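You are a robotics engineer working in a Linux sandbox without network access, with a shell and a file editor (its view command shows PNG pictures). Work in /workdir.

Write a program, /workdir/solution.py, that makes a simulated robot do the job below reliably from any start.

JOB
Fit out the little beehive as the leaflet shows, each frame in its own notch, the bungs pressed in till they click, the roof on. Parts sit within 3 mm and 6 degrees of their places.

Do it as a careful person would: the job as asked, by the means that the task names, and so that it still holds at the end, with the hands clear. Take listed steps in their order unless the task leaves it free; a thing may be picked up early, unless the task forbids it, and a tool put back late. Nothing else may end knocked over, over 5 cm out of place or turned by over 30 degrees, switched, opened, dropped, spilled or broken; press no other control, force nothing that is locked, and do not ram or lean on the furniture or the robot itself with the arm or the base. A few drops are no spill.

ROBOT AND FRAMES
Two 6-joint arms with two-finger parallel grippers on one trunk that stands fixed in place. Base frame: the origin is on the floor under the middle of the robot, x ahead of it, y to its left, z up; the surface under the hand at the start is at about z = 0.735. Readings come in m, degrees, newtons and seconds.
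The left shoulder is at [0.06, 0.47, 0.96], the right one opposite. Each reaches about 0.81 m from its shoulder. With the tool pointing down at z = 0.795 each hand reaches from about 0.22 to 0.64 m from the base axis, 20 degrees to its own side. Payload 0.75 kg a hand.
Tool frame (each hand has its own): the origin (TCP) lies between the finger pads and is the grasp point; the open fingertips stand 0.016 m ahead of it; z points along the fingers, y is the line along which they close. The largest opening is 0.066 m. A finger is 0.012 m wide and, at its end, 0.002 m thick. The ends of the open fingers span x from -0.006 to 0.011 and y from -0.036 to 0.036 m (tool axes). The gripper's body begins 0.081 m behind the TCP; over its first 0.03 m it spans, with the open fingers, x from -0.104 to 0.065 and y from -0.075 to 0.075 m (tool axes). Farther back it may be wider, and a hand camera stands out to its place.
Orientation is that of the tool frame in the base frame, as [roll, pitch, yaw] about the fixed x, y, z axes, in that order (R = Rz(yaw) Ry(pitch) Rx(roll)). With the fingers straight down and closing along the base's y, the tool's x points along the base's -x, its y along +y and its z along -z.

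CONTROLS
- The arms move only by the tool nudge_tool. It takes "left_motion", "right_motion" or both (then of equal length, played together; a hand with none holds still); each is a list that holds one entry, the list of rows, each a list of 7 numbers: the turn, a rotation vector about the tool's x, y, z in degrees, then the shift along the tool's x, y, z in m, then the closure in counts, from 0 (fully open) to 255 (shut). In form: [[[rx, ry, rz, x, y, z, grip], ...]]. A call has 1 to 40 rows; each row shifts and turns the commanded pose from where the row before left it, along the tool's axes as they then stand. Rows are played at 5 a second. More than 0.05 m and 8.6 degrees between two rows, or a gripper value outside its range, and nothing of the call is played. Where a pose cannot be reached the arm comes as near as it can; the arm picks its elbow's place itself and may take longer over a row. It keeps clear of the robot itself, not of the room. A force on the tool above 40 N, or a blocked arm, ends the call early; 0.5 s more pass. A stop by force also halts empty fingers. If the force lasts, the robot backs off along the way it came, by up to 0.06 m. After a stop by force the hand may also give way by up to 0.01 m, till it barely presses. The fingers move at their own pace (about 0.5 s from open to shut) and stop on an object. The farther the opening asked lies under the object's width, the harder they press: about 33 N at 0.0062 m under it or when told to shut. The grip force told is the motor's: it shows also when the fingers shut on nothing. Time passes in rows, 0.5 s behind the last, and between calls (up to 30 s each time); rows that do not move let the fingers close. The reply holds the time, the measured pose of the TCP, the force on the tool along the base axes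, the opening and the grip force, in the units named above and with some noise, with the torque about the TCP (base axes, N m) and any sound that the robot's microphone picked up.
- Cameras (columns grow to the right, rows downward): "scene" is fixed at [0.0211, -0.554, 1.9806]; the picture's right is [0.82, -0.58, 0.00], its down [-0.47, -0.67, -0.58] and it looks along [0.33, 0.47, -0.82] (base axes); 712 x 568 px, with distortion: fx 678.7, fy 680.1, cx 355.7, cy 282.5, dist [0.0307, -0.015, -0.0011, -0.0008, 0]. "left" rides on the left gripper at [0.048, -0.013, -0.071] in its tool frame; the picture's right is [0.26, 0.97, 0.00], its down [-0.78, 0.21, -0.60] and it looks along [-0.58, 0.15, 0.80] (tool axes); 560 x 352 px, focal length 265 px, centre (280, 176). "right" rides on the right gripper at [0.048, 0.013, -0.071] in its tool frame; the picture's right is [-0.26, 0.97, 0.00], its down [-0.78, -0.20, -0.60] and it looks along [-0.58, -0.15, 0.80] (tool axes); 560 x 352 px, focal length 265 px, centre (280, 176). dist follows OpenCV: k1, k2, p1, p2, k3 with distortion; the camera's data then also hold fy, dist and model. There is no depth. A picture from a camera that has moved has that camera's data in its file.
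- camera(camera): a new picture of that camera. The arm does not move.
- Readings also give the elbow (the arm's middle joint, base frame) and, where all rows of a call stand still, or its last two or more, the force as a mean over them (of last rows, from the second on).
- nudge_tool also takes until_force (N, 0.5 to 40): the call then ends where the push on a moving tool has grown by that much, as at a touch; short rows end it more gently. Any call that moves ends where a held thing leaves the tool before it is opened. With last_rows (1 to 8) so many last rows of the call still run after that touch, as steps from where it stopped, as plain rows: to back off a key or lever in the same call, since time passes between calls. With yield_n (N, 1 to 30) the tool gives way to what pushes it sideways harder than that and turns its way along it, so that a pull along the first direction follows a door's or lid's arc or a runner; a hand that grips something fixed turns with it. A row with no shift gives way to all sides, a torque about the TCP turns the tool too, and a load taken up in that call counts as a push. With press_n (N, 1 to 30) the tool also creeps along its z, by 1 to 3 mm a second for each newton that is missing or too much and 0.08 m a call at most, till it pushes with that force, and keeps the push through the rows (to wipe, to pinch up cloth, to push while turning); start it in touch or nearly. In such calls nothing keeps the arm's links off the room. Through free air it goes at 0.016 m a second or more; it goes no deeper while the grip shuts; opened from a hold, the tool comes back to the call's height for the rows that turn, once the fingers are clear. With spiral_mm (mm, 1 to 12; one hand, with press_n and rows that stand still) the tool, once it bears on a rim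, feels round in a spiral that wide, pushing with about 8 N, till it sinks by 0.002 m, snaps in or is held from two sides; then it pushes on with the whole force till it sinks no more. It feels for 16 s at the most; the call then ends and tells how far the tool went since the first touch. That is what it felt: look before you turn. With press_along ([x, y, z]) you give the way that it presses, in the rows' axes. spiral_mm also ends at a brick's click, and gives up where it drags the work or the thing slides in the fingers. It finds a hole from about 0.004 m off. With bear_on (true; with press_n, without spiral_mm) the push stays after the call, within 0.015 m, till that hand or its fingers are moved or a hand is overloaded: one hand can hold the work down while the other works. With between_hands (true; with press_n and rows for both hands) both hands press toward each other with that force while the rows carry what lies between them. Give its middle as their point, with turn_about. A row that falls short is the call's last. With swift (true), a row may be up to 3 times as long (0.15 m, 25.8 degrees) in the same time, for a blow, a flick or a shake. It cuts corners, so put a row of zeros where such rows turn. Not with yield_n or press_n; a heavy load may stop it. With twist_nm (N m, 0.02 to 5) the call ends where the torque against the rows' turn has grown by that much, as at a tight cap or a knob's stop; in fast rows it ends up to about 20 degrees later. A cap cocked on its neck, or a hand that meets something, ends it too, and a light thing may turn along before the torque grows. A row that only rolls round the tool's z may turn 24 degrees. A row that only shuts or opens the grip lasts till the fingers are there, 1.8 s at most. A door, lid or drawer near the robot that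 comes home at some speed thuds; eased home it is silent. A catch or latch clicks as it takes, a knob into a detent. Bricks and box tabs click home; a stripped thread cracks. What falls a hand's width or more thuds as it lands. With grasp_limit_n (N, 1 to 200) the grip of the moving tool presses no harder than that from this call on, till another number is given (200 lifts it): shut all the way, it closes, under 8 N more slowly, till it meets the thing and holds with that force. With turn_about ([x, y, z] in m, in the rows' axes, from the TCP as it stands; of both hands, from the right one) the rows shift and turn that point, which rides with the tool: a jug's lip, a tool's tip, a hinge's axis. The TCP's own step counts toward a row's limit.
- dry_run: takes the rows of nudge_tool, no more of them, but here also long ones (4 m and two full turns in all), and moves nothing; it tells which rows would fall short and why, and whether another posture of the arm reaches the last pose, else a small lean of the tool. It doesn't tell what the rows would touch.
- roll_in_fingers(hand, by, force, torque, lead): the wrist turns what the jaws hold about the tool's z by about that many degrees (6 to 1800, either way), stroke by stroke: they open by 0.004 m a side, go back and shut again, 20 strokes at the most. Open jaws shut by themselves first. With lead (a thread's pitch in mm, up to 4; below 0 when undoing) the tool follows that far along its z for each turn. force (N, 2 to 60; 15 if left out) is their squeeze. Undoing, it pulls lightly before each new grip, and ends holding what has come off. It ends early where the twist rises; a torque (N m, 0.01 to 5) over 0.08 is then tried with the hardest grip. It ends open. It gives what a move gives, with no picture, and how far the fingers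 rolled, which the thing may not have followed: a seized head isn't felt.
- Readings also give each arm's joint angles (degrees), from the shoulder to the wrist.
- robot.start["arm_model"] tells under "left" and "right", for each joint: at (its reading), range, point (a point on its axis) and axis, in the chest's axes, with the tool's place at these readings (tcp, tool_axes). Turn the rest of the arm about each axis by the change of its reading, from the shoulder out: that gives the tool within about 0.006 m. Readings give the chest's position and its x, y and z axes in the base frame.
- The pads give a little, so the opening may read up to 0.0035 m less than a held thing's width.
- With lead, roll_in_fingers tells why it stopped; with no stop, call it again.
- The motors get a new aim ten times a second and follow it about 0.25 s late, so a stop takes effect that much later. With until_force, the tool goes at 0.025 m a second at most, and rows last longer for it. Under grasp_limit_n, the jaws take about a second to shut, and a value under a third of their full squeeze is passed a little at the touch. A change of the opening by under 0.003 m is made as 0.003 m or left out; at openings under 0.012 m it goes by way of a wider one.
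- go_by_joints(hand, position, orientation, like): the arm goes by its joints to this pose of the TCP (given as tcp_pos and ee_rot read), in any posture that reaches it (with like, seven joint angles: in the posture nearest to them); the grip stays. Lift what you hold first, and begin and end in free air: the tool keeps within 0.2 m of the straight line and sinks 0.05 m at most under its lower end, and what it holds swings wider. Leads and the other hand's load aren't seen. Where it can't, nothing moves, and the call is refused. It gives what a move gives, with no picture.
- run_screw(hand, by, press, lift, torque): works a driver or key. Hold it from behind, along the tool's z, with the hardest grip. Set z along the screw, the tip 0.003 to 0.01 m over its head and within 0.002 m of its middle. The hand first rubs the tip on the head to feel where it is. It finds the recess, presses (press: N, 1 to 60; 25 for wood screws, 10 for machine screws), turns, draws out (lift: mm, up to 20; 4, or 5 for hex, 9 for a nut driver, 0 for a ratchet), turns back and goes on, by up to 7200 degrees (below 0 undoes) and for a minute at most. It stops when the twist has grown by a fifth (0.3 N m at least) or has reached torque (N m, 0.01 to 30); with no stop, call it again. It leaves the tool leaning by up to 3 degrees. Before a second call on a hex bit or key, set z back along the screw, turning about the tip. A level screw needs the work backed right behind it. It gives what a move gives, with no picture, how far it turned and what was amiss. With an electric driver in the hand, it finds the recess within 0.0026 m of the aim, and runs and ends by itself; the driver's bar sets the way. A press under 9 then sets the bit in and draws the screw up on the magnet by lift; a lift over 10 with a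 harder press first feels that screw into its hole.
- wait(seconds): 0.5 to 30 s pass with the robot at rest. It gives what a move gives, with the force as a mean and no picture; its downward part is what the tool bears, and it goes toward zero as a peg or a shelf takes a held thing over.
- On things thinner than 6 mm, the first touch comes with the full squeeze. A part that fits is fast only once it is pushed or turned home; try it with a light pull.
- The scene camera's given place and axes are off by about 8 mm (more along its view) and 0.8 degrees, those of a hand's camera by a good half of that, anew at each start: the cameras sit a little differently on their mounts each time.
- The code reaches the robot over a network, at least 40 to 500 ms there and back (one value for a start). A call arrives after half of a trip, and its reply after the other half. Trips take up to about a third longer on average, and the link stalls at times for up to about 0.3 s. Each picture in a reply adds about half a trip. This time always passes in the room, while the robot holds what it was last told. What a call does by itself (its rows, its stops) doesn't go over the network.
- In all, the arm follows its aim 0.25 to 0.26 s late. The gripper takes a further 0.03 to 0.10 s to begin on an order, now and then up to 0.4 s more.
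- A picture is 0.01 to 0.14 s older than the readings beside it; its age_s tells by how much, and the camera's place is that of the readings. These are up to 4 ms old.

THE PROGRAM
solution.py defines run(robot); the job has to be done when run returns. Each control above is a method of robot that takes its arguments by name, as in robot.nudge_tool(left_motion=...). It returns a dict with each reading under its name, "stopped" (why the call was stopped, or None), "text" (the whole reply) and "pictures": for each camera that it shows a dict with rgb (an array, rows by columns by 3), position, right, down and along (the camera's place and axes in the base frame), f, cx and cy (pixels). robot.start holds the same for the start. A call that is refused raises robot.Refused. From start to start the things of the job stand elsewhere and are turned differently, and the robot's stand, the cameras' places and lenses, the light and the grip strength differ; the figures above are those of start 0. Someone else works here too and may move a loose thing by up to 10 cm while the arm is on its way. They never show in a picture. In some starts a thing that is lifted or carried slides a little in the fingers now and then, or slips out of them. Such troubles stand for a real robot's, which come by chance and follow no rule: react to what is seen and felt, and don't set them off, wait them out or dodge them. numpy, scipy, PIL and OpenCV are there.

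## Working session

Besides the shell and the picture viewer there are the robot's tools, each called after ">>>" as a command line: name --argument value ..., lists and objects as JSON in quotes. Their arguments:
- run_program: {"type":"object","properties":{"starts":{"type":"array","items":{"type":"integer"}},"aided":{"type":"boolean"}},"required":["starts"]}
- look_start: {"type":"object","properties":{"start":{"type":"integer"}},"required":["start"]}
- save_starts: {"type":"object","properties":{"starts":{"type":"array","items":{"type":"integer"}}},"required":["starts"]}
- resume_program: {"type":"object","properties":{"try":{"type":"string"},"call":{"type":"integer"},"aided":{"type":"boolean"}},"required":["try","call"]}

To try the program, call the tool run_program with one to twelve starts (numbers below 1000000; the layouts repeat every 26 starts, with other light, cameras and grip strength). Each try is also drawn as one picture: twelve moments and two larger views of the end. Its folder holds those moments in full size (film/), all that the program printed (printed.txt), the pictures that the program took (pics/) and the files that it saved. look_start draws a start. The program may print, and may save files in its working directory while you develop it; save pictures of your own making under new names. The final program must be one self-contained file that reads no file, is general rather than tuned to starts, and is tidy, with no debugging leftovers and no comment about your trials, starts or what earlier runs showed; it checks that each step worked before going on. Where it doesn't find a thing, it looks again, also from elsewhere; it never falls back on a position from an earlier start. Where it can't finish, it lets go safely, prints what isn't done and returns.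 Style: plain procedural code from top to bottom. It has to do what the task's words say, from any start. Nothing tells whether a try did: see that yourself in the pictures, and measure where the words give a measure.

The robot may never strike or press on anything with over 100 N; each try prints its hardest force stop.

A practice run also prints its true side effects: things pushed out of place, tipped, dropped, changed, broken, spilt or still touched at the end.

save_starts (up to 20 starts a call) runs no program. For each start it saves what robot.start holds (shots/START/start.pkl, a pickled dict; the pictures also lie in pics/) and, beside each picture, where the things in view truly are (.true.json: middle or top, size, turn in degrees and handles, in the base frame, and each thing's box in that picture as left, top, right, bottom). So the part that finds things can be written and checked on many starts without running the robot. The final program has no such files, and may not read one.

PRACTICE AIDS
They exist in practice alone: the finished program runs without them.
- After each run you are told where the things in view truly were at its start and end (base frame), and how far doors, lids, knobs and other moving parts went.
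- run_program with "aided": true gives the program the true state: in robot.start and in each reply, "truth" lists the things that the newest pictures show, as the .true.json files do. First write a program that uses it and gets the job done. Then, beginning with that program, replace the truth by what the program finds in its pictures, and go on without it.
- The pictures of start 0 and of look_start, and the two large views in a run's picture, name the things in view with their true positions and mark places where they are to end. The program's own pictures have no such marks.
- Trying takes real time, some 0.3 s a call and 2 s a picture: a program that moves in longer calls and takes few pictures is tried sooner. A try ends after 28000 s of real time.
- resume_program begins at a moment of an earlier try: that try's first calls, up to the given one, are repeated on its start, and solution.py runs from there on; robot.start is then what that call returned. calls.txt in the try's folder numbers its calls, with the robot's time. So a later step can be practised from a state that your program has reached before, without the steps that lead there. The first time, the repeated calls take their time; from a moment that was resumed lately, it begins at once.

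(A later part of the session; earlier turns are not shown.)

```bash
cd /workdir && cat src/d_arm.py src/e_space.py
```

```text
# ---------------------------------------------------------------- the arms

HANDS = ('left', 'right')
OTHER = {'left': 'right', 'right': 'left'}
SIDE = {'left': -1, 'right': 1}
UPPER_ARM, FOREARM, TOOL = np.array([0.06, 0, 0.2999]), 0.3, 0.19973
STRAIGHT = np.degrees(np.arctan2(UPPER_ARM[0], UPPER_ARM[2]))
LOWEST, HIGHEST = np.array([-175, -104, 15, -175, 8, -175]), np.array([175, 70, 178, 175, 126, 175])
STIFFNESS = np.array([200, 265, 227, 57, 60, 10])
OPEN = 0.066
arms, sounds = {}, []


def shoulder(hand):
    return np.array([0.06, -0.47 * SIDE[hand], 0.96])


def linkage(hand, q):
    """Elbow, wrist and tool pose that an arm without faults has at the joint angles q."""
    q = np.moveaxis(q, -1, 0)
    upper = turn(2, SIDE[hand] * q[0]) @ turn(1, q[1])
    lower = upper @ turn(1, q[2])
    elbow = shoulder(hand) + upper @ UPPER_ARM
    wrist = elbow + FOREARM * lower[..., 2]
    R = lower @ turn(2, SIDE[hand] * q[3]) @ turn(1, q[4]) @ turn(2, SIDE[hand] * q[5])
    return elbow, wrist, pose(R, wrist + TOOL * R[..., 2])


def tool_pose(hand, q=None):
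    """Where the tool truly is when the joints read q, or as they read now."""
    arm = arms[hand]
    return arm['base'] @ linkage(hand, (arm['q'] if q is None else q) + arm['offsets'])[2] @ arm['flange']


def joints_for(hand, T):
    """Joint readings that bring the tool truly to the poses T; a straight elbow means out of reach."""
    arm = arms[hand]
    T = inverse(arm['base']) @ T @ inverse(arm['flange'])
    x, y, z = np.moveaxis(T[..., :3, 3] - TOOL * T[..., :3, 2] - shoulder(hand), -1, 0)
    upper, square = np.linalg.norm(UPPER_ARM), x * x + y * y + z * z
    bend = np.arccos(np.clip((square - upper ** 2 - FOREARM ** 2) / (2 * upper * FOREARM), -1, 1))
    lift = np.arctan2(np.hypot(x, y), z) - np.arctan2(FOREARM * np.sin(bend), upper + FOREARM * np.cos(bend))
    waist = np.arctan2(y, x)
    M = np.swapaxes(turn(2, np.degrees(waist)) @ turn(1, np.degrees(lift + bend)), -1, -2) @ T[..., :3, :3]
    q = np.degrees(np.stack([waist, lift, bend, np.arctan2(M[..., 1, 2], M[..., 0, 2]), np.arccos(np.clip(M[..., 2, 2], -1, 1)),
                             np.arctan2(M[..., 2, 1], -M[..., 2, 0])], -1))
    return q * [SIDE[hand], 1, 1, SIDE[hand], 1, SIDE[hand]] + [0, -STRAIGHT, STRAIGHT, 0, 0, 0] - arm['offsets']


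def joint_room(q):
    """Degrees left to the nearest limit of a joint."""
    return np.minimum(q - LOWEST, HIGHEST - q).min(-1)


def derivative(function, values, size=0.01):
    """Steps in its own frame that the pose function(values) makes for a change of each value."""
    back = inverse(function(values))
    return np.array([as_step(back @ function(values + size * unit)) for unit in np.eye(len(values))]).T / size


def note_pose(hand, read):
    """Sharpens the coarse joint readings with the finer reading of the tool's pose."""
    arm, noise = arms[hand], spread(0.1, 0.05)
    jacobian = derivative(lambda q: linkage(hand, q)[2], arm['q']) / noise[:, None]
    miss = as_step(inverse(linkage(hand, arm['q'])[2]) @ read) / noise
    arm['q'] = arm['q'] + np.linalg.solve(jacobian.T @ jacobian + np.eye(6) / 0.06 ** 2, jacobian.T @ miss)


def read_pose(hand, reply):
    return pose(Rotation.from_euler('xyz', reply[hand + '_ee_rot'], degrees=True).as_matrix(), reply[hand + '_tcp_pos'])


def note_readings(reply):
    sounds.append(str(reply.get('heard')))
    for hand, arm in arms.items():
        arm['q'], arm['width'] = np.delete(reply[hand + '_joint angles'], 2), reply[hand + '_grip_width']
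        arm['force'] = np.array(reply[hand + '_wrist_force'])
        note_pose(hand, read_pose(hand, reply))
    return reply


def lever_of(hand, q):
    T = linkage(hand, q)[2]
    return np.hypot(*(T[:3, 3] - 0.12 * T[:3, 2] - shoulder(hand))[:2])


def lag(hand, q, way):
    """How far the soft joints rest from their command after moving this way (1, -1, or 0 for the middle)."""
    lever = lever_of(hand, q)
    forward = np.array([-0.1, 1.3 * lever - 0.45, -0.2, -0.15, -0.05, -0.15])
    backward = np.array([0.1, 5.4 * lever - 0.05, 0.75, 0.15, 0.35, 0.15])
    return (forward + backward + way * (forward - backward)) / 2


def grip_counts(width):
    return int(round(255 * (1 - np.clip(width / OPEN, 0, 1))))


def send(robot, hand, commands, **options):
    """Leads the arm's command through these joint angles, a row each, or more where a row would be too long."""
    arm, rows, reached = arms[hand], [], []
    for command in commands:
        start = reached[-1] if reached else arm['command']
        length, angle = apart(linkage(hand, start)[2], linkage(hand, command)[2])
        count = int(max(length / 0.04, angle / 7, np.abs(command - start).max() / 9)) + 1
        way = np.linspace(start, command, count + 1)
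        poses = linkage(hand, way)[2]
        steps = as_step(inverse(poses[:-1]) @ poses[1:])
        rows += np.c_[np.degrees(steps[:, 3:]), steps[:, :3], np.full(count, grip_counts(arm['grip']))].tolist()
        reached += list(way[1:])
    for first in range(0, len(rows), 40):
        reply = note_readings(robot.nudge_tool(**{hand + '_motion': [rows[first:first + 40]]}, **options))
        arm['command'] = reached[:first + 40][-1]
        if reply['stopped']:
            arm['command'] = arm['q'] - lag(hand, arm['q'], 0)
            return False
    return True


def follow(robot, hand, path, touching=False):
    """Moves the joints along a path, taking up their play wherever one of them turns back."""
    arm = arms[hand]
    before = last = arm['q']
    behind, way, commands = before - arm['command'], np.zeros(6), []
    for q in path:
        way = np.where(np.abs(q - last) > 0.02, np.sign(q - last), way)
        needed = np.where(way != 0, lag(hand, q, way), behind)
        if np.abs(needed - behind).max() > 0.6:
            commands.append(last - behind - 0.9 * (needed - behind))
        commands.append(q - needed)
        last, behind = q, needed
    done = send(robot, hand, commands)
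    if done and not touching:
        behind = arm['q'] - arm['command']
        possible = np.clip(behind, lag(hand, arm['q'], 1), lag(hand, arm['q'], -1))
        moved = (way != 0) & (np.ptp(np.vstack([before, *path[:-1], arm['q']]), axis=0) > 0.1)
        arm['command'] = arm['command'] + 0.8 * (behind - np.where(moved, lag(hand, arm['q'], way), possible))
    return done


def eased(start, end, hand):
    """Joint angles from start to end, slow at both ends."""
    length, angle = apart(tool_pose(hand, start), tool_pose(hand, end))
    count = int(max(length / 0.028, angle / 5, np.abs(end - start).max() / 5.5)) + 2
    return start + (end - start) * (1 - np.cos(np.linspace(0, np.pi, count + 1)[1:, None])) / 2


def slide(robot, hand, target, pace=0.008, touching=False):
    """Moves the tool straight to a pose near by."""
    start = tool_pose(hand)
    length, angle = apart(start, target)
    path = joints_for(hand, between(start, target, int(max(length / pace, angle / 3)) + 1))
    return follow(robot, hand, np.clip(path, LOWEST, HIGHEST), touching)


def set_grip(robot, hand, width, **options):
    arms[hand]['grip'] = width
    return send(robot, hand, [arms[hand]['command']], **options)


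def start_arms(robot):
    for hand in HANDS:
        camera = inverse(develop(robot.start['pictures'][hand])['view'] @ read_pose(hand, robot.start))
        arms[hand] = dict(base=np.eye(4), offsets=np.zeros(6), flange=np.eye(4), given_camera=camera, camera=camera,
                          grip=OPEN, held=None)
    note_readings(robot.start)
    for hand, arm in arms.items():
        arm['command'] = arm['q'] - lag(hand, arm['q'], 0)


# ---------------------------------------------------------------- keeping clear of the room

things = {}
FINGER_POINTS = np.vstack([surface_points(finger_solids(0)[:1], 7), surface_points(finger_solids(0)[1:3], 16)])
BODY_POINTS = surface_points(HAND_BODY, 22)


class Trouble(Exception):
    """A step that did not work out."""


def put_thing(name, kind, T):
    things[name] = dict(things.get(name, {}), kind=kind, pose=T)


def model_of(name):
    return MODELS[things[name]['kind']]


def standing(*but):
    """The things whose place is known and that no hand holds."""
    held = [arm['held'] for arm in arms.values()]
    return [name for name, thing in things.items() if thing['pose'] is not None and name not in held and name not in but]


def hand_points(width):
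    """Points on the hand, and the room to leave around each."""
    finger = FINGER_POINTS + Y * width / 2
    points = np.vstack([finger, finger * [1, -1, 1], BODY_POINTS])
    return points, np.clip(-0.06 * points[:, 2], 0, 0.005)


def distance_to(model, points, far):
    """How far points in the model's frame lie outside the boxes round its solids, up to far."""
    boxes, points = model['boxes'].astype(np.float32), points.astype(np.float32)
    distance = np.maximum(boxes[:, 0].min(0) - points, points - boxes[:, 1].max(0)).max(-1)
    x, y, z = points[distance < far].T.copy()
    least = np.full(len(x), far, np.float32)
    for (x0, y0, z0), (x1, y1, z1) in boxes:
        least = np.minimum(least, np.maximum.reduce([x0 - x, x - x1, y0 - y, y - y1, z0 - z, z - z1]))
    distance[distance < far] = least
    return np.minimum(distance, far)


def room_around(points, pad, but=(), far=0.05):
    """For sets of points (sets, points, 3): the least distance of each set to the standing things, up to far."""
    room = np.full(len(points), far)
    low, high = points.min(1), points.max(1)
    for name in standing(*but):
        model, T = model_of(name), things[name]['pose']
        corners = apply(T, box(*np.c_[model['boxes'][:, 0].min(0), model['boxes'][:, 1].max(0)].ravel()))
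        near = np.maximum(corners.min(0) - high, low - corners.max(0)).max(1) < far + np.max(pad)
        if near.any():
            distance = distance_to(model, apply(inverse(T), points[near]), far + np.max(pad)) - pad
            room[near] = np.minimum(room[near], distance.min(1))
    return room


def arm_points(hand, q, width=None):
    """Points on the forearm, the hand and what it carries, with the room to leave around each."""
    arm = arms[hand]
    points, pad = hand_points(arm['grip'] if width is None else width)
    if arm['held']:
        carried = apply(things[arm['held']]['in tool'], model_of(arm['held'])['points'][::5])
        points, pad = np.vstack([points, carried]), np.r_[pad, np.zeros(len(carried))]
    elbow, wrist, _ = linkage(hand, q + arm['offsets'])
    forearm = apply(arm['base'], elbow[:, None] + np.linspace(0, 1, 8)[:, None] * (wrist - elbow)[:, None])
    return np.concatenate([apply(tool_pose(hand, q), points), forearm], 1), np.r_[pad, np.full(8, 0.045)]


def clearance(hand, q, width=None, coming=()):
    """For each of many sets of joint angles: the least distance to the room and to the other arm, also at its coming angles."""
    points, pad = arm_points(hand, q, width)
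    other, other_pad = arm_points(OTHER[hand], np.array([arms[OTHER[hand]]['q'], *coming]))
    gap, nearest = KDTree(other.reshape(-1, 3)).query(points[:, ::-3], distance_upper_bound=0.15)
    gap -= other_pad[nearest % len(other_pad)] + pad[::-3] + 0.03
    return np.minimum(room_around(points, pad), gap.min(1))


def raised(hand, q, height):
    """Joint angles with the hand so much higher, and drawn in as far as that takes."""
    T = shift(Z * height) @ tool_pose(hand, q)
    out = T[:3, 3] - TOOL * T[:3, 2] - apply(arms[hand]['base'], [shoulder(hand)])[0]
    T[:2, 3] += out[:2] * min(0, np.sqrt(max(0.58 ** 2 - out[2] ** 2, 0.01)) / np.hypot(*out[:2]) - 1)
    higher = joints_for(hand, T)
    if joint_room(higher) < 0 or np.abs(higher - q)[3:].max() > 60:
        higher[3:] = q[3:]
    return np.clip(higher, LOWEST, HIGHEST)


def way_is_clear(hand, stations, margin):
    q = np.vstack([stations[0], *(eased(a, b, hand) for a, b in zip(stations, stations[1:]))])
    q = np.vstack([np.stack([q[:-1], (q[:-1] + q[1:]) / 2], 1).reshape(-1, 6), q[-1]])
    gone = np.r_[0, np.cumsum(np.linalg.norm(np.diff(tool_pose(hand, q)[:, :3, 3], axis=0), axis=1))]
    room = clearance(hand, q)
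    needed = np.minimum(np.minimum(room[0] + 0.1 * gone, room[-1] + 0.1 * (gone[-1] - gone)), margin)
    return (room > needed - 0.002).all()


def travel(robot, hand, goal):
    """Takes the arm to these joint angles through free air."""
    start = arms[hand]['q']
    heights = sorted(itertools.product((0, 0.04, 0.09, 0.15, 0.22), repeat=2), key=sum)
    ways = [[start, *(raised(hand, q, up) for q, up in zip((start, goal), ups) if up), goal] for ups in heights]
    for _ in range(60):
        first, last = (raised(hand, q, random.uniform(0.02, 0.2)) for q in (start, goal))
        middle = (first + last) / 2 + random.normal(size=6) * [12, 10, 15, 25, 20, 25] - [0, 15, -10, 0, 0, 0]
        ways.append([start, first, np.clip(middle, LOWEST, HIGHEST), last, goal])
    way = next((way for margin in (0.025, 0.008) for way in ways if way_is_clear(hand, way, margin)), None)
    if way is None:
        raise Trouble('the %s arm finds no free way' % hand)
    if not follow(robot, hand, np.vstack([eased(a, b, hand) for a, b in zip(way, way[1:])])):
        raise Trouble('the %s arm was stopped on its way' % hand)


def park(robot, hand):
    resting = np.array([-60, -25, 112, 0, 90, 0])
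    if np.abs(arms[hand]['q'] - resting).max() > 5:
        travel(robot, hand, resting)
```

```bash
cd /workdir && cat src/f_look.py src/g_find.py | head -c 29000
```

```text
# ---------------------------------------------------------------- looking, and calibrating on the hive

BOARD_TOP, BOARD_THICKNESS = 0.744, 0.009
FAULTS = np.r_[1, 1, 1, 3, 2, 3, spread([18, 18, 6], 0.7), spread(1.5, 0.3)]
scene = {}


def photograph(robot, camera):
    picture = develop(robot.camera(camera=camera)['pictures'][camera])
    if camera in arms:
        arm = arms[camera]
        note_pose(camera, inverse(arm['given_camera'] @ picture['view']))
        picture.update(q=arm['q'], width=arm['width'])
        place_picture(picture, camera)
    else:
        picture['view'] = scene.get('view', picture['view'])
    for hand, arm in arms.items():
        if hand != camera and (arm['held'] or camera == 'scene'):
            picture['hidden'] |= mask_of(picture, finger_solids(arm['width']) + HAND_BODY, tool_pose(hand))
    return picture


def place_picture(picture, hand):
    tool = tool_pose(hand, picture['q'])
    picture['view'] = inverse(tool @ arms[hand]['camera'])
    picture['hidden'] = mask_of(picture, finger_solids(picture['width']), tool)


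def screens(*but):
    """What may stand in the way of a look."""
    held = [(model_of(arm['held']), tool_pose(hand) @ things[arm['held']]['in tool'])
            for hand, arm in arms.items() if arm['held'] not in (None, *but)]
    return held + [(model_of(name), things[name]['pose']) for name in standing('table', 'board', 'stand', 'clutter', *but)]


def viewpoints(hand, target, distances, elevations, count=2500):
    """Joint angles from which the hand's camera looks past the fingers at the target."""
    azimuth, roll = random.uniform(-180, 180, (2, count))
    sight = turn(2, azimuth) @ turn(1, 90 + random.uniform(*elevations, count)) @ turn(2, roll)
    camera = pose(sight @ turn(0, -17), target - sight[:, :, 2] * random.uniform(*distances, (count, 1)))
    q = joints_for(hand, camera @ inverse(arms[hand]['camera']))
    return q[(joint_room(q) > 8) & (np.abs(q[:, 3]) < 110)]


def sets_level(T, height):
    return pose(turn(2, np.degrees(np.arctan2(T[1, 0] - T[0, 1], T[0, 0] + T[1, 1]))), [T[0, 3], T[1, 3], height])


def find_hive(robot):
    """Finds the hive in the scene camera's picture. From here on, all places are reckoned from it."""
    for _ in range(3):
        picture = photograph(robot, 'scene')
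        x, y, yaw = (v.ravel() for v in np.meshgrid(np.arange(0.4, 0.7, 0.007), np.arange(-0.3, 0.3, 0.007), np.arange(-16, 17, 4)))
        poses = pose(turn(2, yaw), np.c_[x, y, np.full(len(x), BOARD_TOP)])
        scores = rough_scores(picture, MODELS['hive'], poses, shown(picture, MODELS['hive'], poses[len(poses) // 2]), 2)
        fits = []
        for start in poses[np.argsort(-scores)[:12]]:
            doubt = covariance([10, 10, 1], [0.2, 0.2, 3]) + covariance(8, 0.6, inverse(picture['view'] @ start))
            fits.append((refine([(picture, MODELS['hive'], ())], start, start, doubt, (5, 4, 3, 2, 2)), start, doubt))
        fit, start, doubt = max(fits, key=lambda one: one[0]['score'])
        if fit['score'] > 0.4:
            break
    else:
        raise Trouble('the hive was not found')
    views = [(picture, MODELS['hive'], ()), (picture, MODELS['board'], [(MODELS['hive'], fit['pose'])])]
    seen = refine(views, fit['pose'], start, doubt, (5, 4, 3, 2, 2))['pose']
    hive = sets_level(seen, BOARD_TOP)
    scene['view'] = picture['view'] = picture['view'] @ seen @ inverse(hive)
    for name in ('hive', 'board', 'table', 'clutter'):
        put_thing(name, name, hive)
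    put_thing('leaflet', 'leaflet', hive @ pose(turn(1, 32), [0.17, 0, -BOARD_THICKNESS]))
    return picture


def calibrate_camera(hand, pictures):
    """Finds the camera's true place on the hand from the outlines of the fingers."""
    views, given = [], arms[hand]['given_camera']
    for picture in pictures:
        model = build_model(finger_solids(picture['width']), gap=0.5)
        tips = (model['stuff'] == 'wedge') & (model['points'][:, 2] > -0.036)
        model.update({key: value[tips] for key, value in model.items() if len(value) == len(tips)}, smooth=tips[tips])
        views.append((dict(picture, view=np.eye(4), hidden=np.zeros_like(picture['hidden'])), model, ()))
    fit = search(views, inverse(given), covariance(3.5, 0.3, given), 6000, 8)
    arms[hand]['camera'] = inverse(fit['pose'])
    return fit['score'] > 0.6


def hive_in_camera(hand, q, faults):
    """Gives the arm these faults, in units of their usual size; returns where its camera would see the hive."""
    arm, values = arms[hand], faults * FAULTS
    arm.update(offsets=values[:6], base=shift(shoulder(hand)) @ as_pose(values[6:12]) @ shift(-shoulder(hand)),
               flange=as_pose(values[12:]))
    return inverse(tool_pose(hand, q) @ arm['camera']) @ things['hive']['pose']


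def fit_faults(hand, sightings):
    """The arm's faults that explain the sightings of the hive best, their covariance, and each sighting's misfit."""
    faults = np.zeros(len(FAULTS))
    for round_ in range(7):
        information, pull, misfits = np.eye(len(faults)), -faults, []
        for q, seen, doubt in sightings:
            jacobian = derivative(lambda values: hive_in_camera(hand, q, values), faults)
            miss, weight = as_step(inverse(hive_in_camera(hand, q, faults)) @ seen), np.linalg.inv(doubt)
            misfits.append(miss @ weight @ miss)
            weight = weight / (1 + misfits[-1] / 20 * (round_ > 2))
            information, pull = information + jacobian.T @ weight @ jacobian, pull + jacobian.T @ weight @ miss
        faults = faults + np.linalg.solve(information, pull)
    return faults, np.linalg.inv(information), np.array(misfits)


def telling_views(hand, count):
    """Views of the hive that together tell most about the arm's faults, in a handy order."""
    candidates = viewpoints(hand, apply(things['hive']['pose'], [[-0.02, 0, 0.08]])[0], (0.2, 0.3), (35, 80))
    candidates = candidates[clearance(hand, candidates, OPEN) > 0.04][:60]
    rows = [derivative(lambda values: hive_in_camera(hand, q, values), np.zeros(len(FAULTS))) / spread(0.4, 0.15)[:, None]
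            for q in candidates]
    hive_in_camera(hand, arms[hand]['q'], np.zeros(len(FAULTS)))
    information, chosen = np.eye(len(FAULTS)), []
    for _ in range(count):
        chosen.append(np.argmax([np.linalg.slogdet(information + row.T @ row)[1] for row in rows]))
        information = information + rows[chosen[-1]].T @ rows[chosen[-1]]
    return sorted(candidates[chosen], key=lambda q: q[5])


def calibrate_arm(robot, hand):
    """Looks at the hive from several sides and works out how the arm and its camera differ from their readings."""
    pictures = []
    for count in (6, 4, 4):
        for q, width in zip(telling_views(hand, count), (OPEN, 0.045, 0.025, 0.035, 0.055, OPEN)):
            arms[hand]['grip'] = width
            travel(robot, hand, q)
            pictures.append(photograph(robot, hand))
        arms[hand]['grip'] = OPEN
        if not calibrate_camera(hand, pictures):
            continue
        sightings, (faults, doubt, misfits) = [], fit_faults(hand, [])
        for picture in pictures + pictures[:2]:
            jacobian = derivative(lambda values: hive_in_camera(hand, picture['q'], values), faults)
            noise = covariance(0.2, 0.04, inverse(hive_in_camera(hand, picture['q'], faults)))
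            place_picture(picture, hand)
            if not any(q is picture['q'] for q, _, _ in sightings):
                fit = search([(picture, MODELS['hive'], ())], things['hive']['pose'], jacobian @ doubt @ jacobian.T + 25 * noise, 8000)
                if fit['score'] > 0.55:
                    sightings.append((picture['q'], picture['view'] @ fit['pose'], fit['doubt'] + noise))
                    faults, doubt, misfits = fit_faults(hand, sightings)
        hive_in_camera(hand, arms[hand]['q'], faults)
        note('misfits', hand, misfits)  #D
        if (misfits < 30).sum() >= 5:
            arms[hand]['open view'] = pictures[0]
            return put_thing('stand', 'stand', arms[hand]['base'])
    raise Trouble('the %s arm could not be calibrated' % hand)


# ---------------------------------------------------------------- finding the parts

# Hue, how far it may be off, least and most saturation.
TINTS = {'red': (3, 13, 0.38, 1), 'yellow': (52, 11, 0.25, 1), 'brown': (16, 14, 0.22, 1), 'green': (125, 35, 0.14, 1),
         'teal': (185, 40, 0.05, 1), 'wood': (40, 16, 0.04, 0.7), 'white': (0, 180, 0, 0.14), 'metal': (0, 180, 0, 0.2),
         'black': (0, 180, 0, 0.3)}
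FRAMES = ('honey', 'foundation', 'brood')
UPRIGHT, ON_FACE, ON_SIDE, ON_HEAD = np.eye(3), turn(1, 90), turn(0, 90), turn(0, 180)
# The ways in which a part can lie, each with the turn about the upright after which it looks the same.
RESTS = {'block': [(UPRIGHT, 180), (ON_FACE, 360), (ON_SIDE, 360), (ON_HEAD, 180)],
         'landing': [(UPRIGHT, 360)],
         'bung': [(UPRIGHT, 1), (ON_FACE, 360), (ON_HEAD, 1)],
         'crown': [(UPRIGHT, 180)], 'roof': [(UPRIGHT, 180)],
         **{kind: [(UPRIGHT, 180), (ON_SIDE, 360)] for kind in (*FRAMES, 'excluder', 'feeder')}}


def corners_of(kind):
    return np.vstack([corners for _, corners in SOLIDS[kind]]) / 1000


def middle_of(kind):
    return (corners_of(kind).min(0) + corners_of(kind).max(0)) / 2


def resting(kind, R, spots):
    """Poses of a part that is turned by R and lies with its middle over these spots of the ground."""
    offset = -R @ middle_of(kind)
    offset[2] = -(corners_of(kind) @ R[2]).min()
    return pose(R, spots + offset)


def ground(places, *but):
    """The highest points of the standing things over these places."""
    spots, eye = np.c_[places[:, :2], np.full(len(places), 0.6)], np.array([0.5, 0, 60])
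    shares = [free_share(model_of(name), apply(inverse(things[name]['pose']), [eye])[0], apply(inverse(things[name]['pose']), spots))
              for name in standing('clutter', *but)]
    return np.c_[places[:, :2], 60 - 59.4 * np.min(shares, 0)]


def spots_around(centre, reach, gap, *but):
    """Spots of the ground within both arms' field."""
    x, y = np.meshgrid(np.arange(0.19, 0.78, gap), np.arange(-0.64, 0.64, gap))
    near = np.hypot(x - centre[0], y - centre[1]) < reach
    spots = ground(np.c_[x[near], y[near]], *but)
    return spots[spots[:, 2] < BOARD_TOP + 0.15]


def in_sight(picture, points):
    local = apply(picture['view'], points)
    return (local[..., 2] > 0.02) & ~pixel_values(picture['hidden'], project(picture, local), True)


def tinted(picture, tint, points):
    hue, span, least, most = TINTS[tint]
    values = pixel_values(picture['hsv'], project(picture, apply(picture['view'], points)), -1)
    return (np.abs((values[..., 0] - hue + 180) % 360 - 180) <= span) & (values[..., 1] >= least) & (values[..., 1] <= most)


def tint_share(pictures, kind, T, blinds):
    """How much of the part's first solid shows in its colour."""
    tint, corners = SOLIDS[kind][0]
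    points = apply(T, (corners.min(0) + np.ptp(corners, axis=0) * list(itertools.product((0.2, 0.5, 0.8), repeat=3))) / 1000)
    hits = [tinted(picture, tint, points)[in_sight(picture, points) & unscreened(inverse(picture['view'])[:3, 3], points, blinds)]
            for picture in pictures]
    return sum(map(np.sum, hits)) / max(sum(map(len, hits)), 1)


def guesses(picture, kind, spots):
    """Poses of the part over these spots that the picture's colours and edges suggest, with their scores."""
    tint, corners = SOLIDS[kind][0]
    spots, model, best = spots[in_sight(picture, spots + Z * middle_of(kind)[2])], MODELS[kind], []
    for rest, period in RESTS[kind]:
        found = []
        for yaw in np.arange(0, period, min(15, 0.9 / np.ptp(corners_of(kind), axis=0).max())):
            poses = resting(kind, turn(2, yaw) @ rest, spots)
            poses = poses[tinted(picture, tint, apply(poses, [corners.mean(0) / 1000])[:, 0])]
            if len(poses):
                index = shown(picture, model, poses[len(poses) // 2], in_view=False)
                poses = poses[np.argsort(-rough_scores(picture, model, poses, index[::len(index) // 16 + 1], 3))[:150]]
                found += zip(rough_scores(picture, model, poses, index, 2) - 0.05 * (rest is not UPRIGHT), poses)
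        best += distinct(found, 4)
    return best


def distinct(scored, count):
    kept = []
    for score, T in sorted(scored, key=lambda one: -one[0])[:600]:
        if len(kept) < count and all(np.linalg.norm(T[:3, 3] - other[:3, 3]) > 0.012 or np.trace(T[:3, :3].T @ other[:3, :3]) < 2.8
                                     for _, other in kept):
            kept.append((score, T))
    return kept


def note_fit(name, fit):
    """Notes where a part lies, not sunk into what it lies on."""
    points = apply(fit['pose'], model_of(name)['points'])
    sunk = min(room_around(points[None], 0, standing('table', 'board'))[0], 0)
    over = np.abs(points.mean(0) - things['hive']['pose'][:3, 3])[:2].max() < 0.13
    things[name]['on hive'] = bool(over and points[:, 2].min() > BOARD_TOP + 0.008)
    things[name].update(pose=shift(-sunk * Z) @ fit['pose'], doubt=fit['doubt'], last=fit['pose'][:3, 3], lost=0)


def lying_fits(name, pictures, spots, count, keep):
    """Fits of a part that lies somewhere over these spots, in its colour and in no other thing's place, the best first."""
    kind, blinds, fits = things[name]['kind'], screens(name), []
    for _, T in distinct([guess for picture in pictures for guess in guesses(picture, kind, spots)], count):
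        views = [(picture, MODELS[kind], blinds) for picture in pictures if in_sight(picture, apply(T, corners_of(kind))).any()]
        fit = search(views, T, covariance([5, 5, 4], [8, 8, 12], shift(middle_of(kind)) @ pose(T[:3, :3].T)), 1 + 1000 * keep, keep)
        room = room_around(apply(fit['pose'], MODELS[kind]['points'])[None], 0, (name, 'clutter'))[0]
        if -0.006 < room < 0.006 and tint_share(pictures, kind, fit['pose'], blinds) > 0.35:
            fits.append(fit)
    return sorted(fits, key=merit, reverse=True)


def spot_part(name, pictures, centre, reach):
    """Looks for a part in the pictures, within reach of centre, and tells whether it was found."""
    fits = lying_fits(name, pictures, spots_around(centre, reach, 0.006, name), 30, 0)
    if fits:
        middle = apply(fits[0]['pose'], [middle_of(things[name]['kind'])])[0]
        fits += lying_fits(name, pictures, spots_around(middle, 0.02, 0.003, name), 6, 2)
    fits = [fit for fit in fits if fit['score'] > 0.55 and fit['count'] > 80]
    if fits:
        note_fit(name, max(fits, key=merit))
    note('spot', name, len(pictures), *([max(fits, key=merit)] if fits else ['NOT FOUND']))  #D
    return bool(fits)


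def spot_held_frames(pictures):
    """Finds the frames and the excluder that stand in the holders of the parts board."""
    board = things['board']['pose']
    stands = [('honey', 'frame holder', board @ shift([0.078, y, 0])) for y in 0.187 + 0.052 * np.arange(5)]
    stands.append(('excluder', 'excluder holder', board @ shift([-0.1, -0.185, 0])))
    for number, (_, holder, T) in enumerate(stands):
        put_thing('holder %d' % number, holder, T)
    for number, (kind, _, T) in enumerate(stands):
        blinds = screens() + [(MODELS[other], U) for other, _, U in stands if U is not T]
        if kind in FRAMES:
            kind = max(FRAMES, key=lambda kind: 0.15 if kind == 'foundation' else tint_share(pictures, kind, T, blinds))
        fit = refine([(picture, MODELS[kind], blinds) for picture in pictures], T, T, covariance([2, 2, 1], 1.5), (5, 5, 3, 2, 2))
        names = [name for name, thing in things.items() if thing['kind'] == kind and thing['pose'] is None]
        note('holder', number, kind, fit)  #D
        if names and fit['score'] > 0.5:
            note_fit(names[0], fit)


def free_hand(robot, hand):
    """Gets the other arm out of this one's way."""
    if not arms[OTHER[hand]]['held']:
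        park(robot, OTHER[hand])


def seen_from(picture, points, blinds):
    eye = inverse(picture['view'])[:3, 3]
    seen = in_sight(picture, points) & (np.linalg.norm(points - eye, axis=1) < 0.42)
    seen[seen] = unscreened(eye, points[seen], blinds)
    return seen


def look_over(robot, points, pictures, count, distances=(0.24, 0.33)):
    """Adds pictures of those of the points that the pictures so far show least."""
    blinds, views = screens(), []
    for hand in HANDS:
        q = viewpoints(hand, points[random.integers(len(points), size=2500)], distances, (50, 85))
        q = q[tool_pose(hand, q)[:, 2, 3] > BOARD_TOP + 0.125][:200]
        for one in q[room_around(*arm_points(hand, q, OPEN)) > 0.02][:120]:
            picture = dict(arms[hand]['open view'], view=inverse(tool_pose(hand, one) @ arms[hand]['camera']))
            views.append((hand, one, seen_from(picture, points, blinds)))
    if not views:
        return pictures
    wanted, chosen = 0.3 ** sum((seen_from(picture, points, blinds) for picture in pictures if 'q' in picture), np.zeros(len(points))), []
    for _ in range(count):
        chosen.append(max(views, key=lambda view: view[2] @ wanted * (1 - np.abs(view[1] - arms[view[0]]['q']).sum() / 3000)))
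        wanted = wanted * 0.3 ** chosen[-1][2]
    for hand, q, _ in sorted(chosen, key=lambda view: (view[0], view[1][5])):
        free_hand(robot, hand)
        arms[hand]['grip'] = OPEN
        travel(robot, hand, q)
        pictures = pictures + [photograph(robot, hand)]
    return pictures


def missing():
    order = ('roof', 'feeder', 'crown', *FRAMES, 'excluder', 'landing', 'block', 'bung')
    return sorted((name for name, thing in things.items() if thing['pose'] is None), key=lambda name: order.index(things[name]['kind']))


def survey(robot, picture):
    """Looks over the whole table and finds the parts."""
    centre = things['hive']['pose'][:3, 3] - 0.1 * X
    spots = spots_around(centre, 0.52, 0.03)
    spots = spots[spots[:, 2] < BOARD_TOP + 0.005]
    pictures = look_over(robot, spots + 0.02 * Z, [picture], 8)
    spot_held_frames(pictures)
    for count in (0, 4, 4):
        if missing():
            pictures = look_over(robot, spots + 0.01 * Z, pictures, count)
        for name in missing():
            spot_part(name, pictures, centre, 1)
    del things['clutter']


def look_for(robot, name):
    """Looks for a part anew, near its last place first, and tells whether it was found."""
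    centre, pictures = things[name].get('last', things['hive']['pose'][:3, 3]), []
    for reach, count in ((0.14, 2), (0.14, 2), (0.3, 4), (1, 8)):
        spots = spots_around(centre, reach, reach ** 0.5 / 25)
        pictures = look_over(robot, spots + 0.015 * Z, pictures, count)
        if spot_part(name, pictures, centre, reach):
            return True
    return False


def sight(picture, name):
    """Fits a standing thing to one more picture."""
    thing = things[name]
    doubt = thing.get('doubt', 0) + covariance(1.2, 0.8, shift(middle_of(thing['kind'])))
    return search([(picture, model_of(name), screens(name))], thing['pose'], doubt, 500, 2)


def notice_changes(picture):
    """Forgets the places of the parts that the picture should show but does not, and tells whether there are any."""
    known = len(standing())
    for name in standing():
        if 'last' in things[name] and not things[name]['on hive'] and np.linalg.norm(apply(picture['view'], [things[name]['pose'][:3, 3]])) < 0.4:
            whole = len(shown(picture, model_of(name), things[name]['pose'], in_view=False))
            if len(shown(picture, model_of(name), things[name]['pose'], screens(name))) > max(25, 0.6 * whole):
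                if sight(picture, name)['score'] < 0.35:
                    note('GONE', name, sight(picture, name))  #D
                    things[name]['pose'] = None
    return len(standing()) < known


def follow_hive(picture):
    """Notes where the hive has got to if it was pushed, and sets the picture's view right by it."""
    T = things['hive']['pose']
    views, wobble = [(picture, MODELS['hive'], screens('hive'))], covariance(0.8, 0.2, inverse(picture['view'] @ T))
    for mm, degrees, tries in ((2, 1, 500), (50, 12, 40000)):
        push = covariance([mm, mm, 0], [0, 0, degrees])
        fit = search(views, T, push + wobble, tries)
        note('hive', mm, 'score %.2f n %d' % (fit['score'], fit['count']), inverse(T) @ fit['pose'])  #D
        if fit['count'] < 150:
            return
        if fit['score'] > 0.55:
            moved = T @ as_pose(push @ np.linalg.solve(push + wobble, as_step(inverse(T) @ fit['pose'])))
            if np.abs(apply(moved - T, corners_of('hive'))).max() > 0.0012:
                note('HIVE MOVED', inverse(T) @ moved)  #D
                for name in standing():
                    if name == 'hive' or things[name].get('on hive'):
                        things[name]['pose'] = moved @ inverse(T) @ things[name]['pose']
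            picture['view'] = picture['view'] @ fit['pose'] @ inverse(things['hive']['pose'])
            return


def confirm(robot, name):
    """Makes sure of a part's place, and of those of its neighbours."""
    thing = things[name]
    if thing['pose'] is not None:
        points = [apply(things[one]['pose'], model_of(one)['points'] + 4 * model_of(one)['outward'])
                  for one in [name] + ['hive'] * thing['on hive']]
        points = np.vstack([some[::len(some) // 60 + 1] for some in points])
        for picture in look_over(robot, points, [], 1, (0.17, 0.26)):
            if thing['on hive']:
                follow_hive(picture)
            fit = sight(picture, name)
            note('confirm', name, fit)  #D
            if fit['score'] > 0.45 and fit['strain'] < 30:
                note_fit(name, fit)
                notice_changes(picture)
            else:
                thing['pose'] = None
    for other in missing():
        if other == name or not things[other].get('lost'):
            things[other]['lost'] = 0 if look_for(robot, other) else things[other].get('lost', 0) + 1
    if thing['pose'] is None:
        raise Trouble('the %s was not found' % name)
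```

```bash
cd /workdir && cat src/h_plan.py
```

```text
# ---------------------------------------------------------------- choosing grasps and ways

PAD = np.array([0.0032, 0, 0.012])
ABOVE = 0.014
ALONG_BAR = range(-36, 37, 6)
# For each kind: the axis that the fingers close along, the width there, and the points for the pads' middle.
GRIPS = {'block': [(1, 26, [-3, -1.5, 0, 1.5, 3], [0], [38]), (1, 50, [0], [0], [20]), (0, 12, [0], [0], [24, 34])],
         'landing': [(1, 36, [-14.5], [0], [14.5, 15.5]), (0, 10, [-14.5], [-8, 0, 8], [14.5, 15.5])],
         'excluder': [(1, 10, ALONG_BAR, [0], [81, 83.5])],
         'feeder': [(1, 14, ALONG_BAR, [0], [80, 81.5])],
         'crown': [(1, 14, ALONG_BAR, [0], [19, 21, 23])],
         'roof': [(0, 16, [0], ALONG_BAR, [47, 50, 53])],
         'bung': [(1, 28, [0], [0], [15])],
         **{kind: [(1, 18, ALONG_BAR, [0], [76, 78.5])] for kind in FRAMES}}
grasp_lists = {}


def grasps_of(kind):
    """The poses of the tool on a part, with the width held and a cost for holding it off its middle or by its edge."""
    if kind not in grasp_lists:
        lists = []
        for axis, width, *ranges in GRIPS[kind]:
            x, y, z, angle, flip = np.array(list(itertools.product(*ranges, range(0, 360, 5), (0, 180)))).T
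            across = (turn(2, 90), np.eye(3), turn(0, 90))[axis]
            G = pose(across @ turn(1, angle) @ turn(2, flip), np.c_[x, y, z] / 1000) @ shift(-PAD)
            fit = (flip == 0) | (kind == 'landing')
            points, pad = hand_points(width / 1000 + 0.004)
            fit[fit] = (distance_to(MODELS[kind], apply(G[fit], points), 0.01) - pad).min(1) > 0.001
            lists.append((G[fit], np.full(fit.sum(), width / 1000), ((x * x + y * y) / 18 ** 2 + (z - z.min()) / 4)[fit]))
        grasp_lists[kind] = [np.concatenate(column) for column in zip(*lists)]
    return grasp_lists[kind]


def likenesses(kind, gap=15):
    """The turns after which a part looks the same."""
    return pose(turn(2, np.arange(0, 360, {'landing': 360, 'bung': gap}.get(kind, 180))))


def berth(base, T, gates, lead=0.0, drops=(0.0,), loose=False):
    """A place for a part on the thing base. On its way in, it passes narrow mouths at the heights gates, and it comes
    from lead in front of the place. It may be let go at the heights drops. A loose place does not centre the part."""
    return dict(base=base, pose=T, gates=gates, lead=lead, drops=np.array(drops), loose=loose)


def notch(number, kind):
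    bar = SOLIDS[kind][0][1][:, 2].min()
    seat = shift(np.array([0, NOTCHES[number][0], 100.2 - bar]) / 1000)
    return berth('hive', seat, (0.117 - seat[2, 3], 0.1 - seat[2, 3], 0.0168), drops=(0, 0.004, 0.007, 0.01))


def berth_pose(place):
    return things[place['base']]['pose'] @ place['pose']


def way_out(name):
    """How high a part has to be lifted till it is clear of what surrounds it."""
    heights = np.arange(0.02, 0.125, 0.005)
    room = room_around(apply(shift(Z * heights[:, None]) @ things[name]['pose'], model_of(name)['points'][::3]), 0, (name,))
    return heights[np.argmax(room > 0.006)]


def backed(P):
    """The tool's pose before it comes down to P, and after it has left."""
    return shift(0.03 * Z - 0.025 * P[..., :3, 2]) @ P


def reach_costs(hand, P, lifted, caution):
    """Joint angles for the tool's poses P, and a cost that is infinite where the way to them is out of reach.
    Caution (0 to 1) leaves a margin for a part that sits otherwise in the fingers than planned."""
    q = joints_for(hand, np.stack([P, lifted, backed(P)]))
    room = np.minimum(joint_room(q) - 3 * caution, q[..., 2] - 21 - 12 * caution).min(0)
    sight = P[..., 2, :3] @ arms[hand]['camera'][:3, 2]
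    cost = 3 * (1 + sight) + 8 / np.maximum(room + 3, 3) + 20 / q[0, ..., 4].clip(1)
    return q[0], np.where((room > 0) & (np.ptp(q, axis=0).max(-1) < 60 - 15 * caution), cost, np.inf)


def hand_room(name, P, width):
    """The room round the hand, opened so far, while it comes down to each of the tool's poses P."""
    points, pad = hand_points(width)
    room = np.concatenate([room_around(apply(P[first:first + 300], points), pad, (name,), 0.008) for first in range(0, len(P), 300)])
    for higher in (shift(0.012 * Z) @ P, backed(P)):
        near = room > -0.002
        room[near] = np.minimum(room[near], room_around(apply(higher[near], points), pad, (name,), 0.008))
    return room


def room_costs(name, P, widths, cost, caution):
    """Adds to the finite costs for want of room."""
    for width in np.unique(widths):
        chosen = np.isfinite(cost) & (widths == width)
        if chosen.any():
            room = hand_room(name, P[chosen], width) + 0.0015 - 0.003 * caution
            cost[chosen] += np.where(room > 0, 0.004 / (room.clip(0) + 0.0015), np.inf)
    return cost


def taking(hand, name, T, G, widths, height, caution, roughly=False):
    """For each likeness of the part at T and each grasp: the tool's pose, the joint angles and the cost of taking it."""
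    P = (T @ likenesses(things[name]['kind']))[:, None] @ G
    q, cost = reach_costs(hand, P, shift(height * Z) @ P, 0.6 * caution)
    return P, q, cost if roughly else room_costs(name, P, widths + 0.007, cost, 0.6)


def putting(hand, name, place, G, widths, caution, roughly=False):
    """The same for putting it in a place, with the heights at which it is let go as a further, first axis."""
    T = berth_pose(place)
    P = (T @ likenesses(things[name]['kind']))[:, None] @ G
    lifted = shift((place['gates'][0] + ABOVE) * Z - place['lead'] * T[:3, 0]) @ P
    P = shift(place['drops'][:, None, None, None] * Z) @ P
    q, cost = reach_costs(hand, P, np.broadcast_to(lifted, P.shape), caution)
    cost += (place['drops'] - place['drops'][0])[:, None, None] / 0.006
    return P, q, cost if roughly else room_costs(name, P, widths + 0.003, cost, caution)


def spare_places(name):
    """Places where a part can wait for a new grip: free spots of the table, or notches for the one that cannot stand."""
    kind = things[name]['kind']
    if kind == 'excluder':
        places = [notch(number, kind) for number in range(len(NOTCHES))]
        return [place for place in places if room_around(apply(berth_pose(place), MODELS[kind]['points'])[None], 0, (name, 'hive'))[0] > 0.004]
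    rests = np.array([R for R, _ in RESTS[kind][:2 if kind == 'block' else 1]])
    spots = ground(random.uniform([0.22, -0.4], [0.5, 0.4], (3000, 2)) * np.c_[np.ones(3000), random.uniform(0.2, 1, 3000)], name)
    R = turn(2, random.uniform(0, 360, len(spots))) @ rests[random.integers(len(rests), size=len(spots))]
    poses = np.array([resting(kind, *pair) for pair in zip(R, spots)])
    points = apply(poses, surface_points(SOLIDS[kind], 25))
    level = np.ptp(ground(apply(poses, corners_of(kind)[::3]).reshape(-1, 3), name)[:, 2].reshape(len(poses), -1), axis=1) < 0.001
    free = level & (spots[:, 2] < BOARD_TOP + 0.001) & (room_around(points, 0, (name, 'table', 'board')) > 0.015)
    return [berth('table', inverse(things['table']['pose']) @ T, (0.006,)) for T in poses[free][:120]]


def leaning(degrees):
    """Leans the tool about its pads, toward one finger."""
    return shift(PAD) @ pose(turn(0, degrees)) @ shift(-PAD)


def moves_of(name, home, caution, lean):
    """Moves that bring a part home, or to a place on the way there, each with its cost."""
    T, height = things[name]['pose'], way_out(name)
    G, widths, costs = grasps_of(things[name]['kind'])
    takes = {hand: taking(hand, name, T, G @ leaning(lean), widths, height, caution) for hand in HANDS}

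    def best_move(hand, place, roughly=False):
        P, q, cost = takes[hand]
        k = np.flatnonzero(np.isfinite(cost.min(0)))
        _, end_q, end_cost = putting(hand, name, place, G[k], widths[k], caution, roughly)
        total = costs[k] + cost[:, None, k] + end_cost.min(0) + np.abs(q[:, None, k] - end_q[0])[..., 3:].sum(-1) / 200
        if not np.isfinite(total).any():
            return np.inf, None
        like, _, best = np.unravel_index(total.argmin(), total.shape)
        grasp = likenesses(things[name]['kind'])[like] @ G[k[best]]
        return total.min(), dict(hand=hand, grasp=grasp, lean=leaning(lean), width=widths[k[best]], place=place)

    def onward(hand, place, roughly=False):
        k = np.flatnonzero(np.isfinite(ends[hand]))
        cost = taking(hand, name, berth_pose(place), G[k], widths[k], place['gates'][0] + ABOVE, caution, roughly)[2]
        return (ends[hand][k] + cost).min(initial=np.inf)

    moves = [best_move(hand, home) for hand in HANDS]
    if min(cost for cost, _ in moves) > 12 and any(np.isfinite(cost).any() for _, _, cost in takes.values()):
        ends = {hand: costs + putting(hand, name, home, G, widths, caution)[2].min((0, 1)) for hand in HANDS}
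        places = spare_places(name)
        rough = [min(best_move(hand, place, True)[0] for hand in HANDS) + min(onward(hand, place, True) for hand in HANDS) for place in places]
        for number in np.argsort(rough)[:min(15, np.isfinite(rough).sum())]:
            cost, move = min((best_move(hand, places[number]) for hand in HANDS), key=lambda one: one[0])
            moves.append((cost + min(onward(hand, places[number]) for hand in HANDS) + 2, move))
    return moves


def plan_move(name, home):
    """The next move of a part: the hand, its grasp and lean, the width held, and the place to bring it to."""
    for caution, leans in ((1, [0]), (0.6, [0]), (0.6, [5, -5]), (0.6, [10, -10]), (0.3, [0, 15, -15])):
        cost, move = min((one for lean in leans for one in moves_of(name, home, caution, lean)), key=lambda one: one[0])
        if np.isfinite(cost):
            note('PLAN', name, move['hand'], cost, (caution, leans[0]), things[name]['pose'] @ move['grasp'], move['place'] is home)  #D
            return move
    raise Trouble('no grip on the %s leads to its place' % name)


def homes():
    """The parts in the leaflet's order, each with its kind and its place."""
    frames = [('honey', 4), ('foundation', 3), ('brood', 2), ('foundation', 1), ('honey', 0)]
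    return [('entrance block', 'block', berth('hive', shift([-0.07255, 0, 0.0218]), (0.018,), lead=0.012)),
            ('landing board', 'landing', berth('hive', shift([-0.105, 0, 0.0118]), (0.013,))),
            *(('frame %d' % (number + 1), kind, notch(number, kind)) for kind, number in frames),
            ('queen excluder', 'excluder', notch(5, 'excluder')), ('feeder', 'feeder', notch(6, 'feeder')),
            ('crown board', 'crown', berth('hive', shift([0, 0, 0.1128]), (0.0045,))),
            ('first bung', 'bung', berth('crown board', shift([0, 0.0695, 0.0036]), (0.012,), drops=(0.004,))),
            ('second bung', 'bung', berth('crown board', shift([0, -0.0695, 0.0036]), (0.012,), drops=(0.004,))),
            ('roof', 'roof', berth('hive', shift([0, 0, 0.1098]), (0.033, 0.009), drops=(0.0018,), loose=True))]
```

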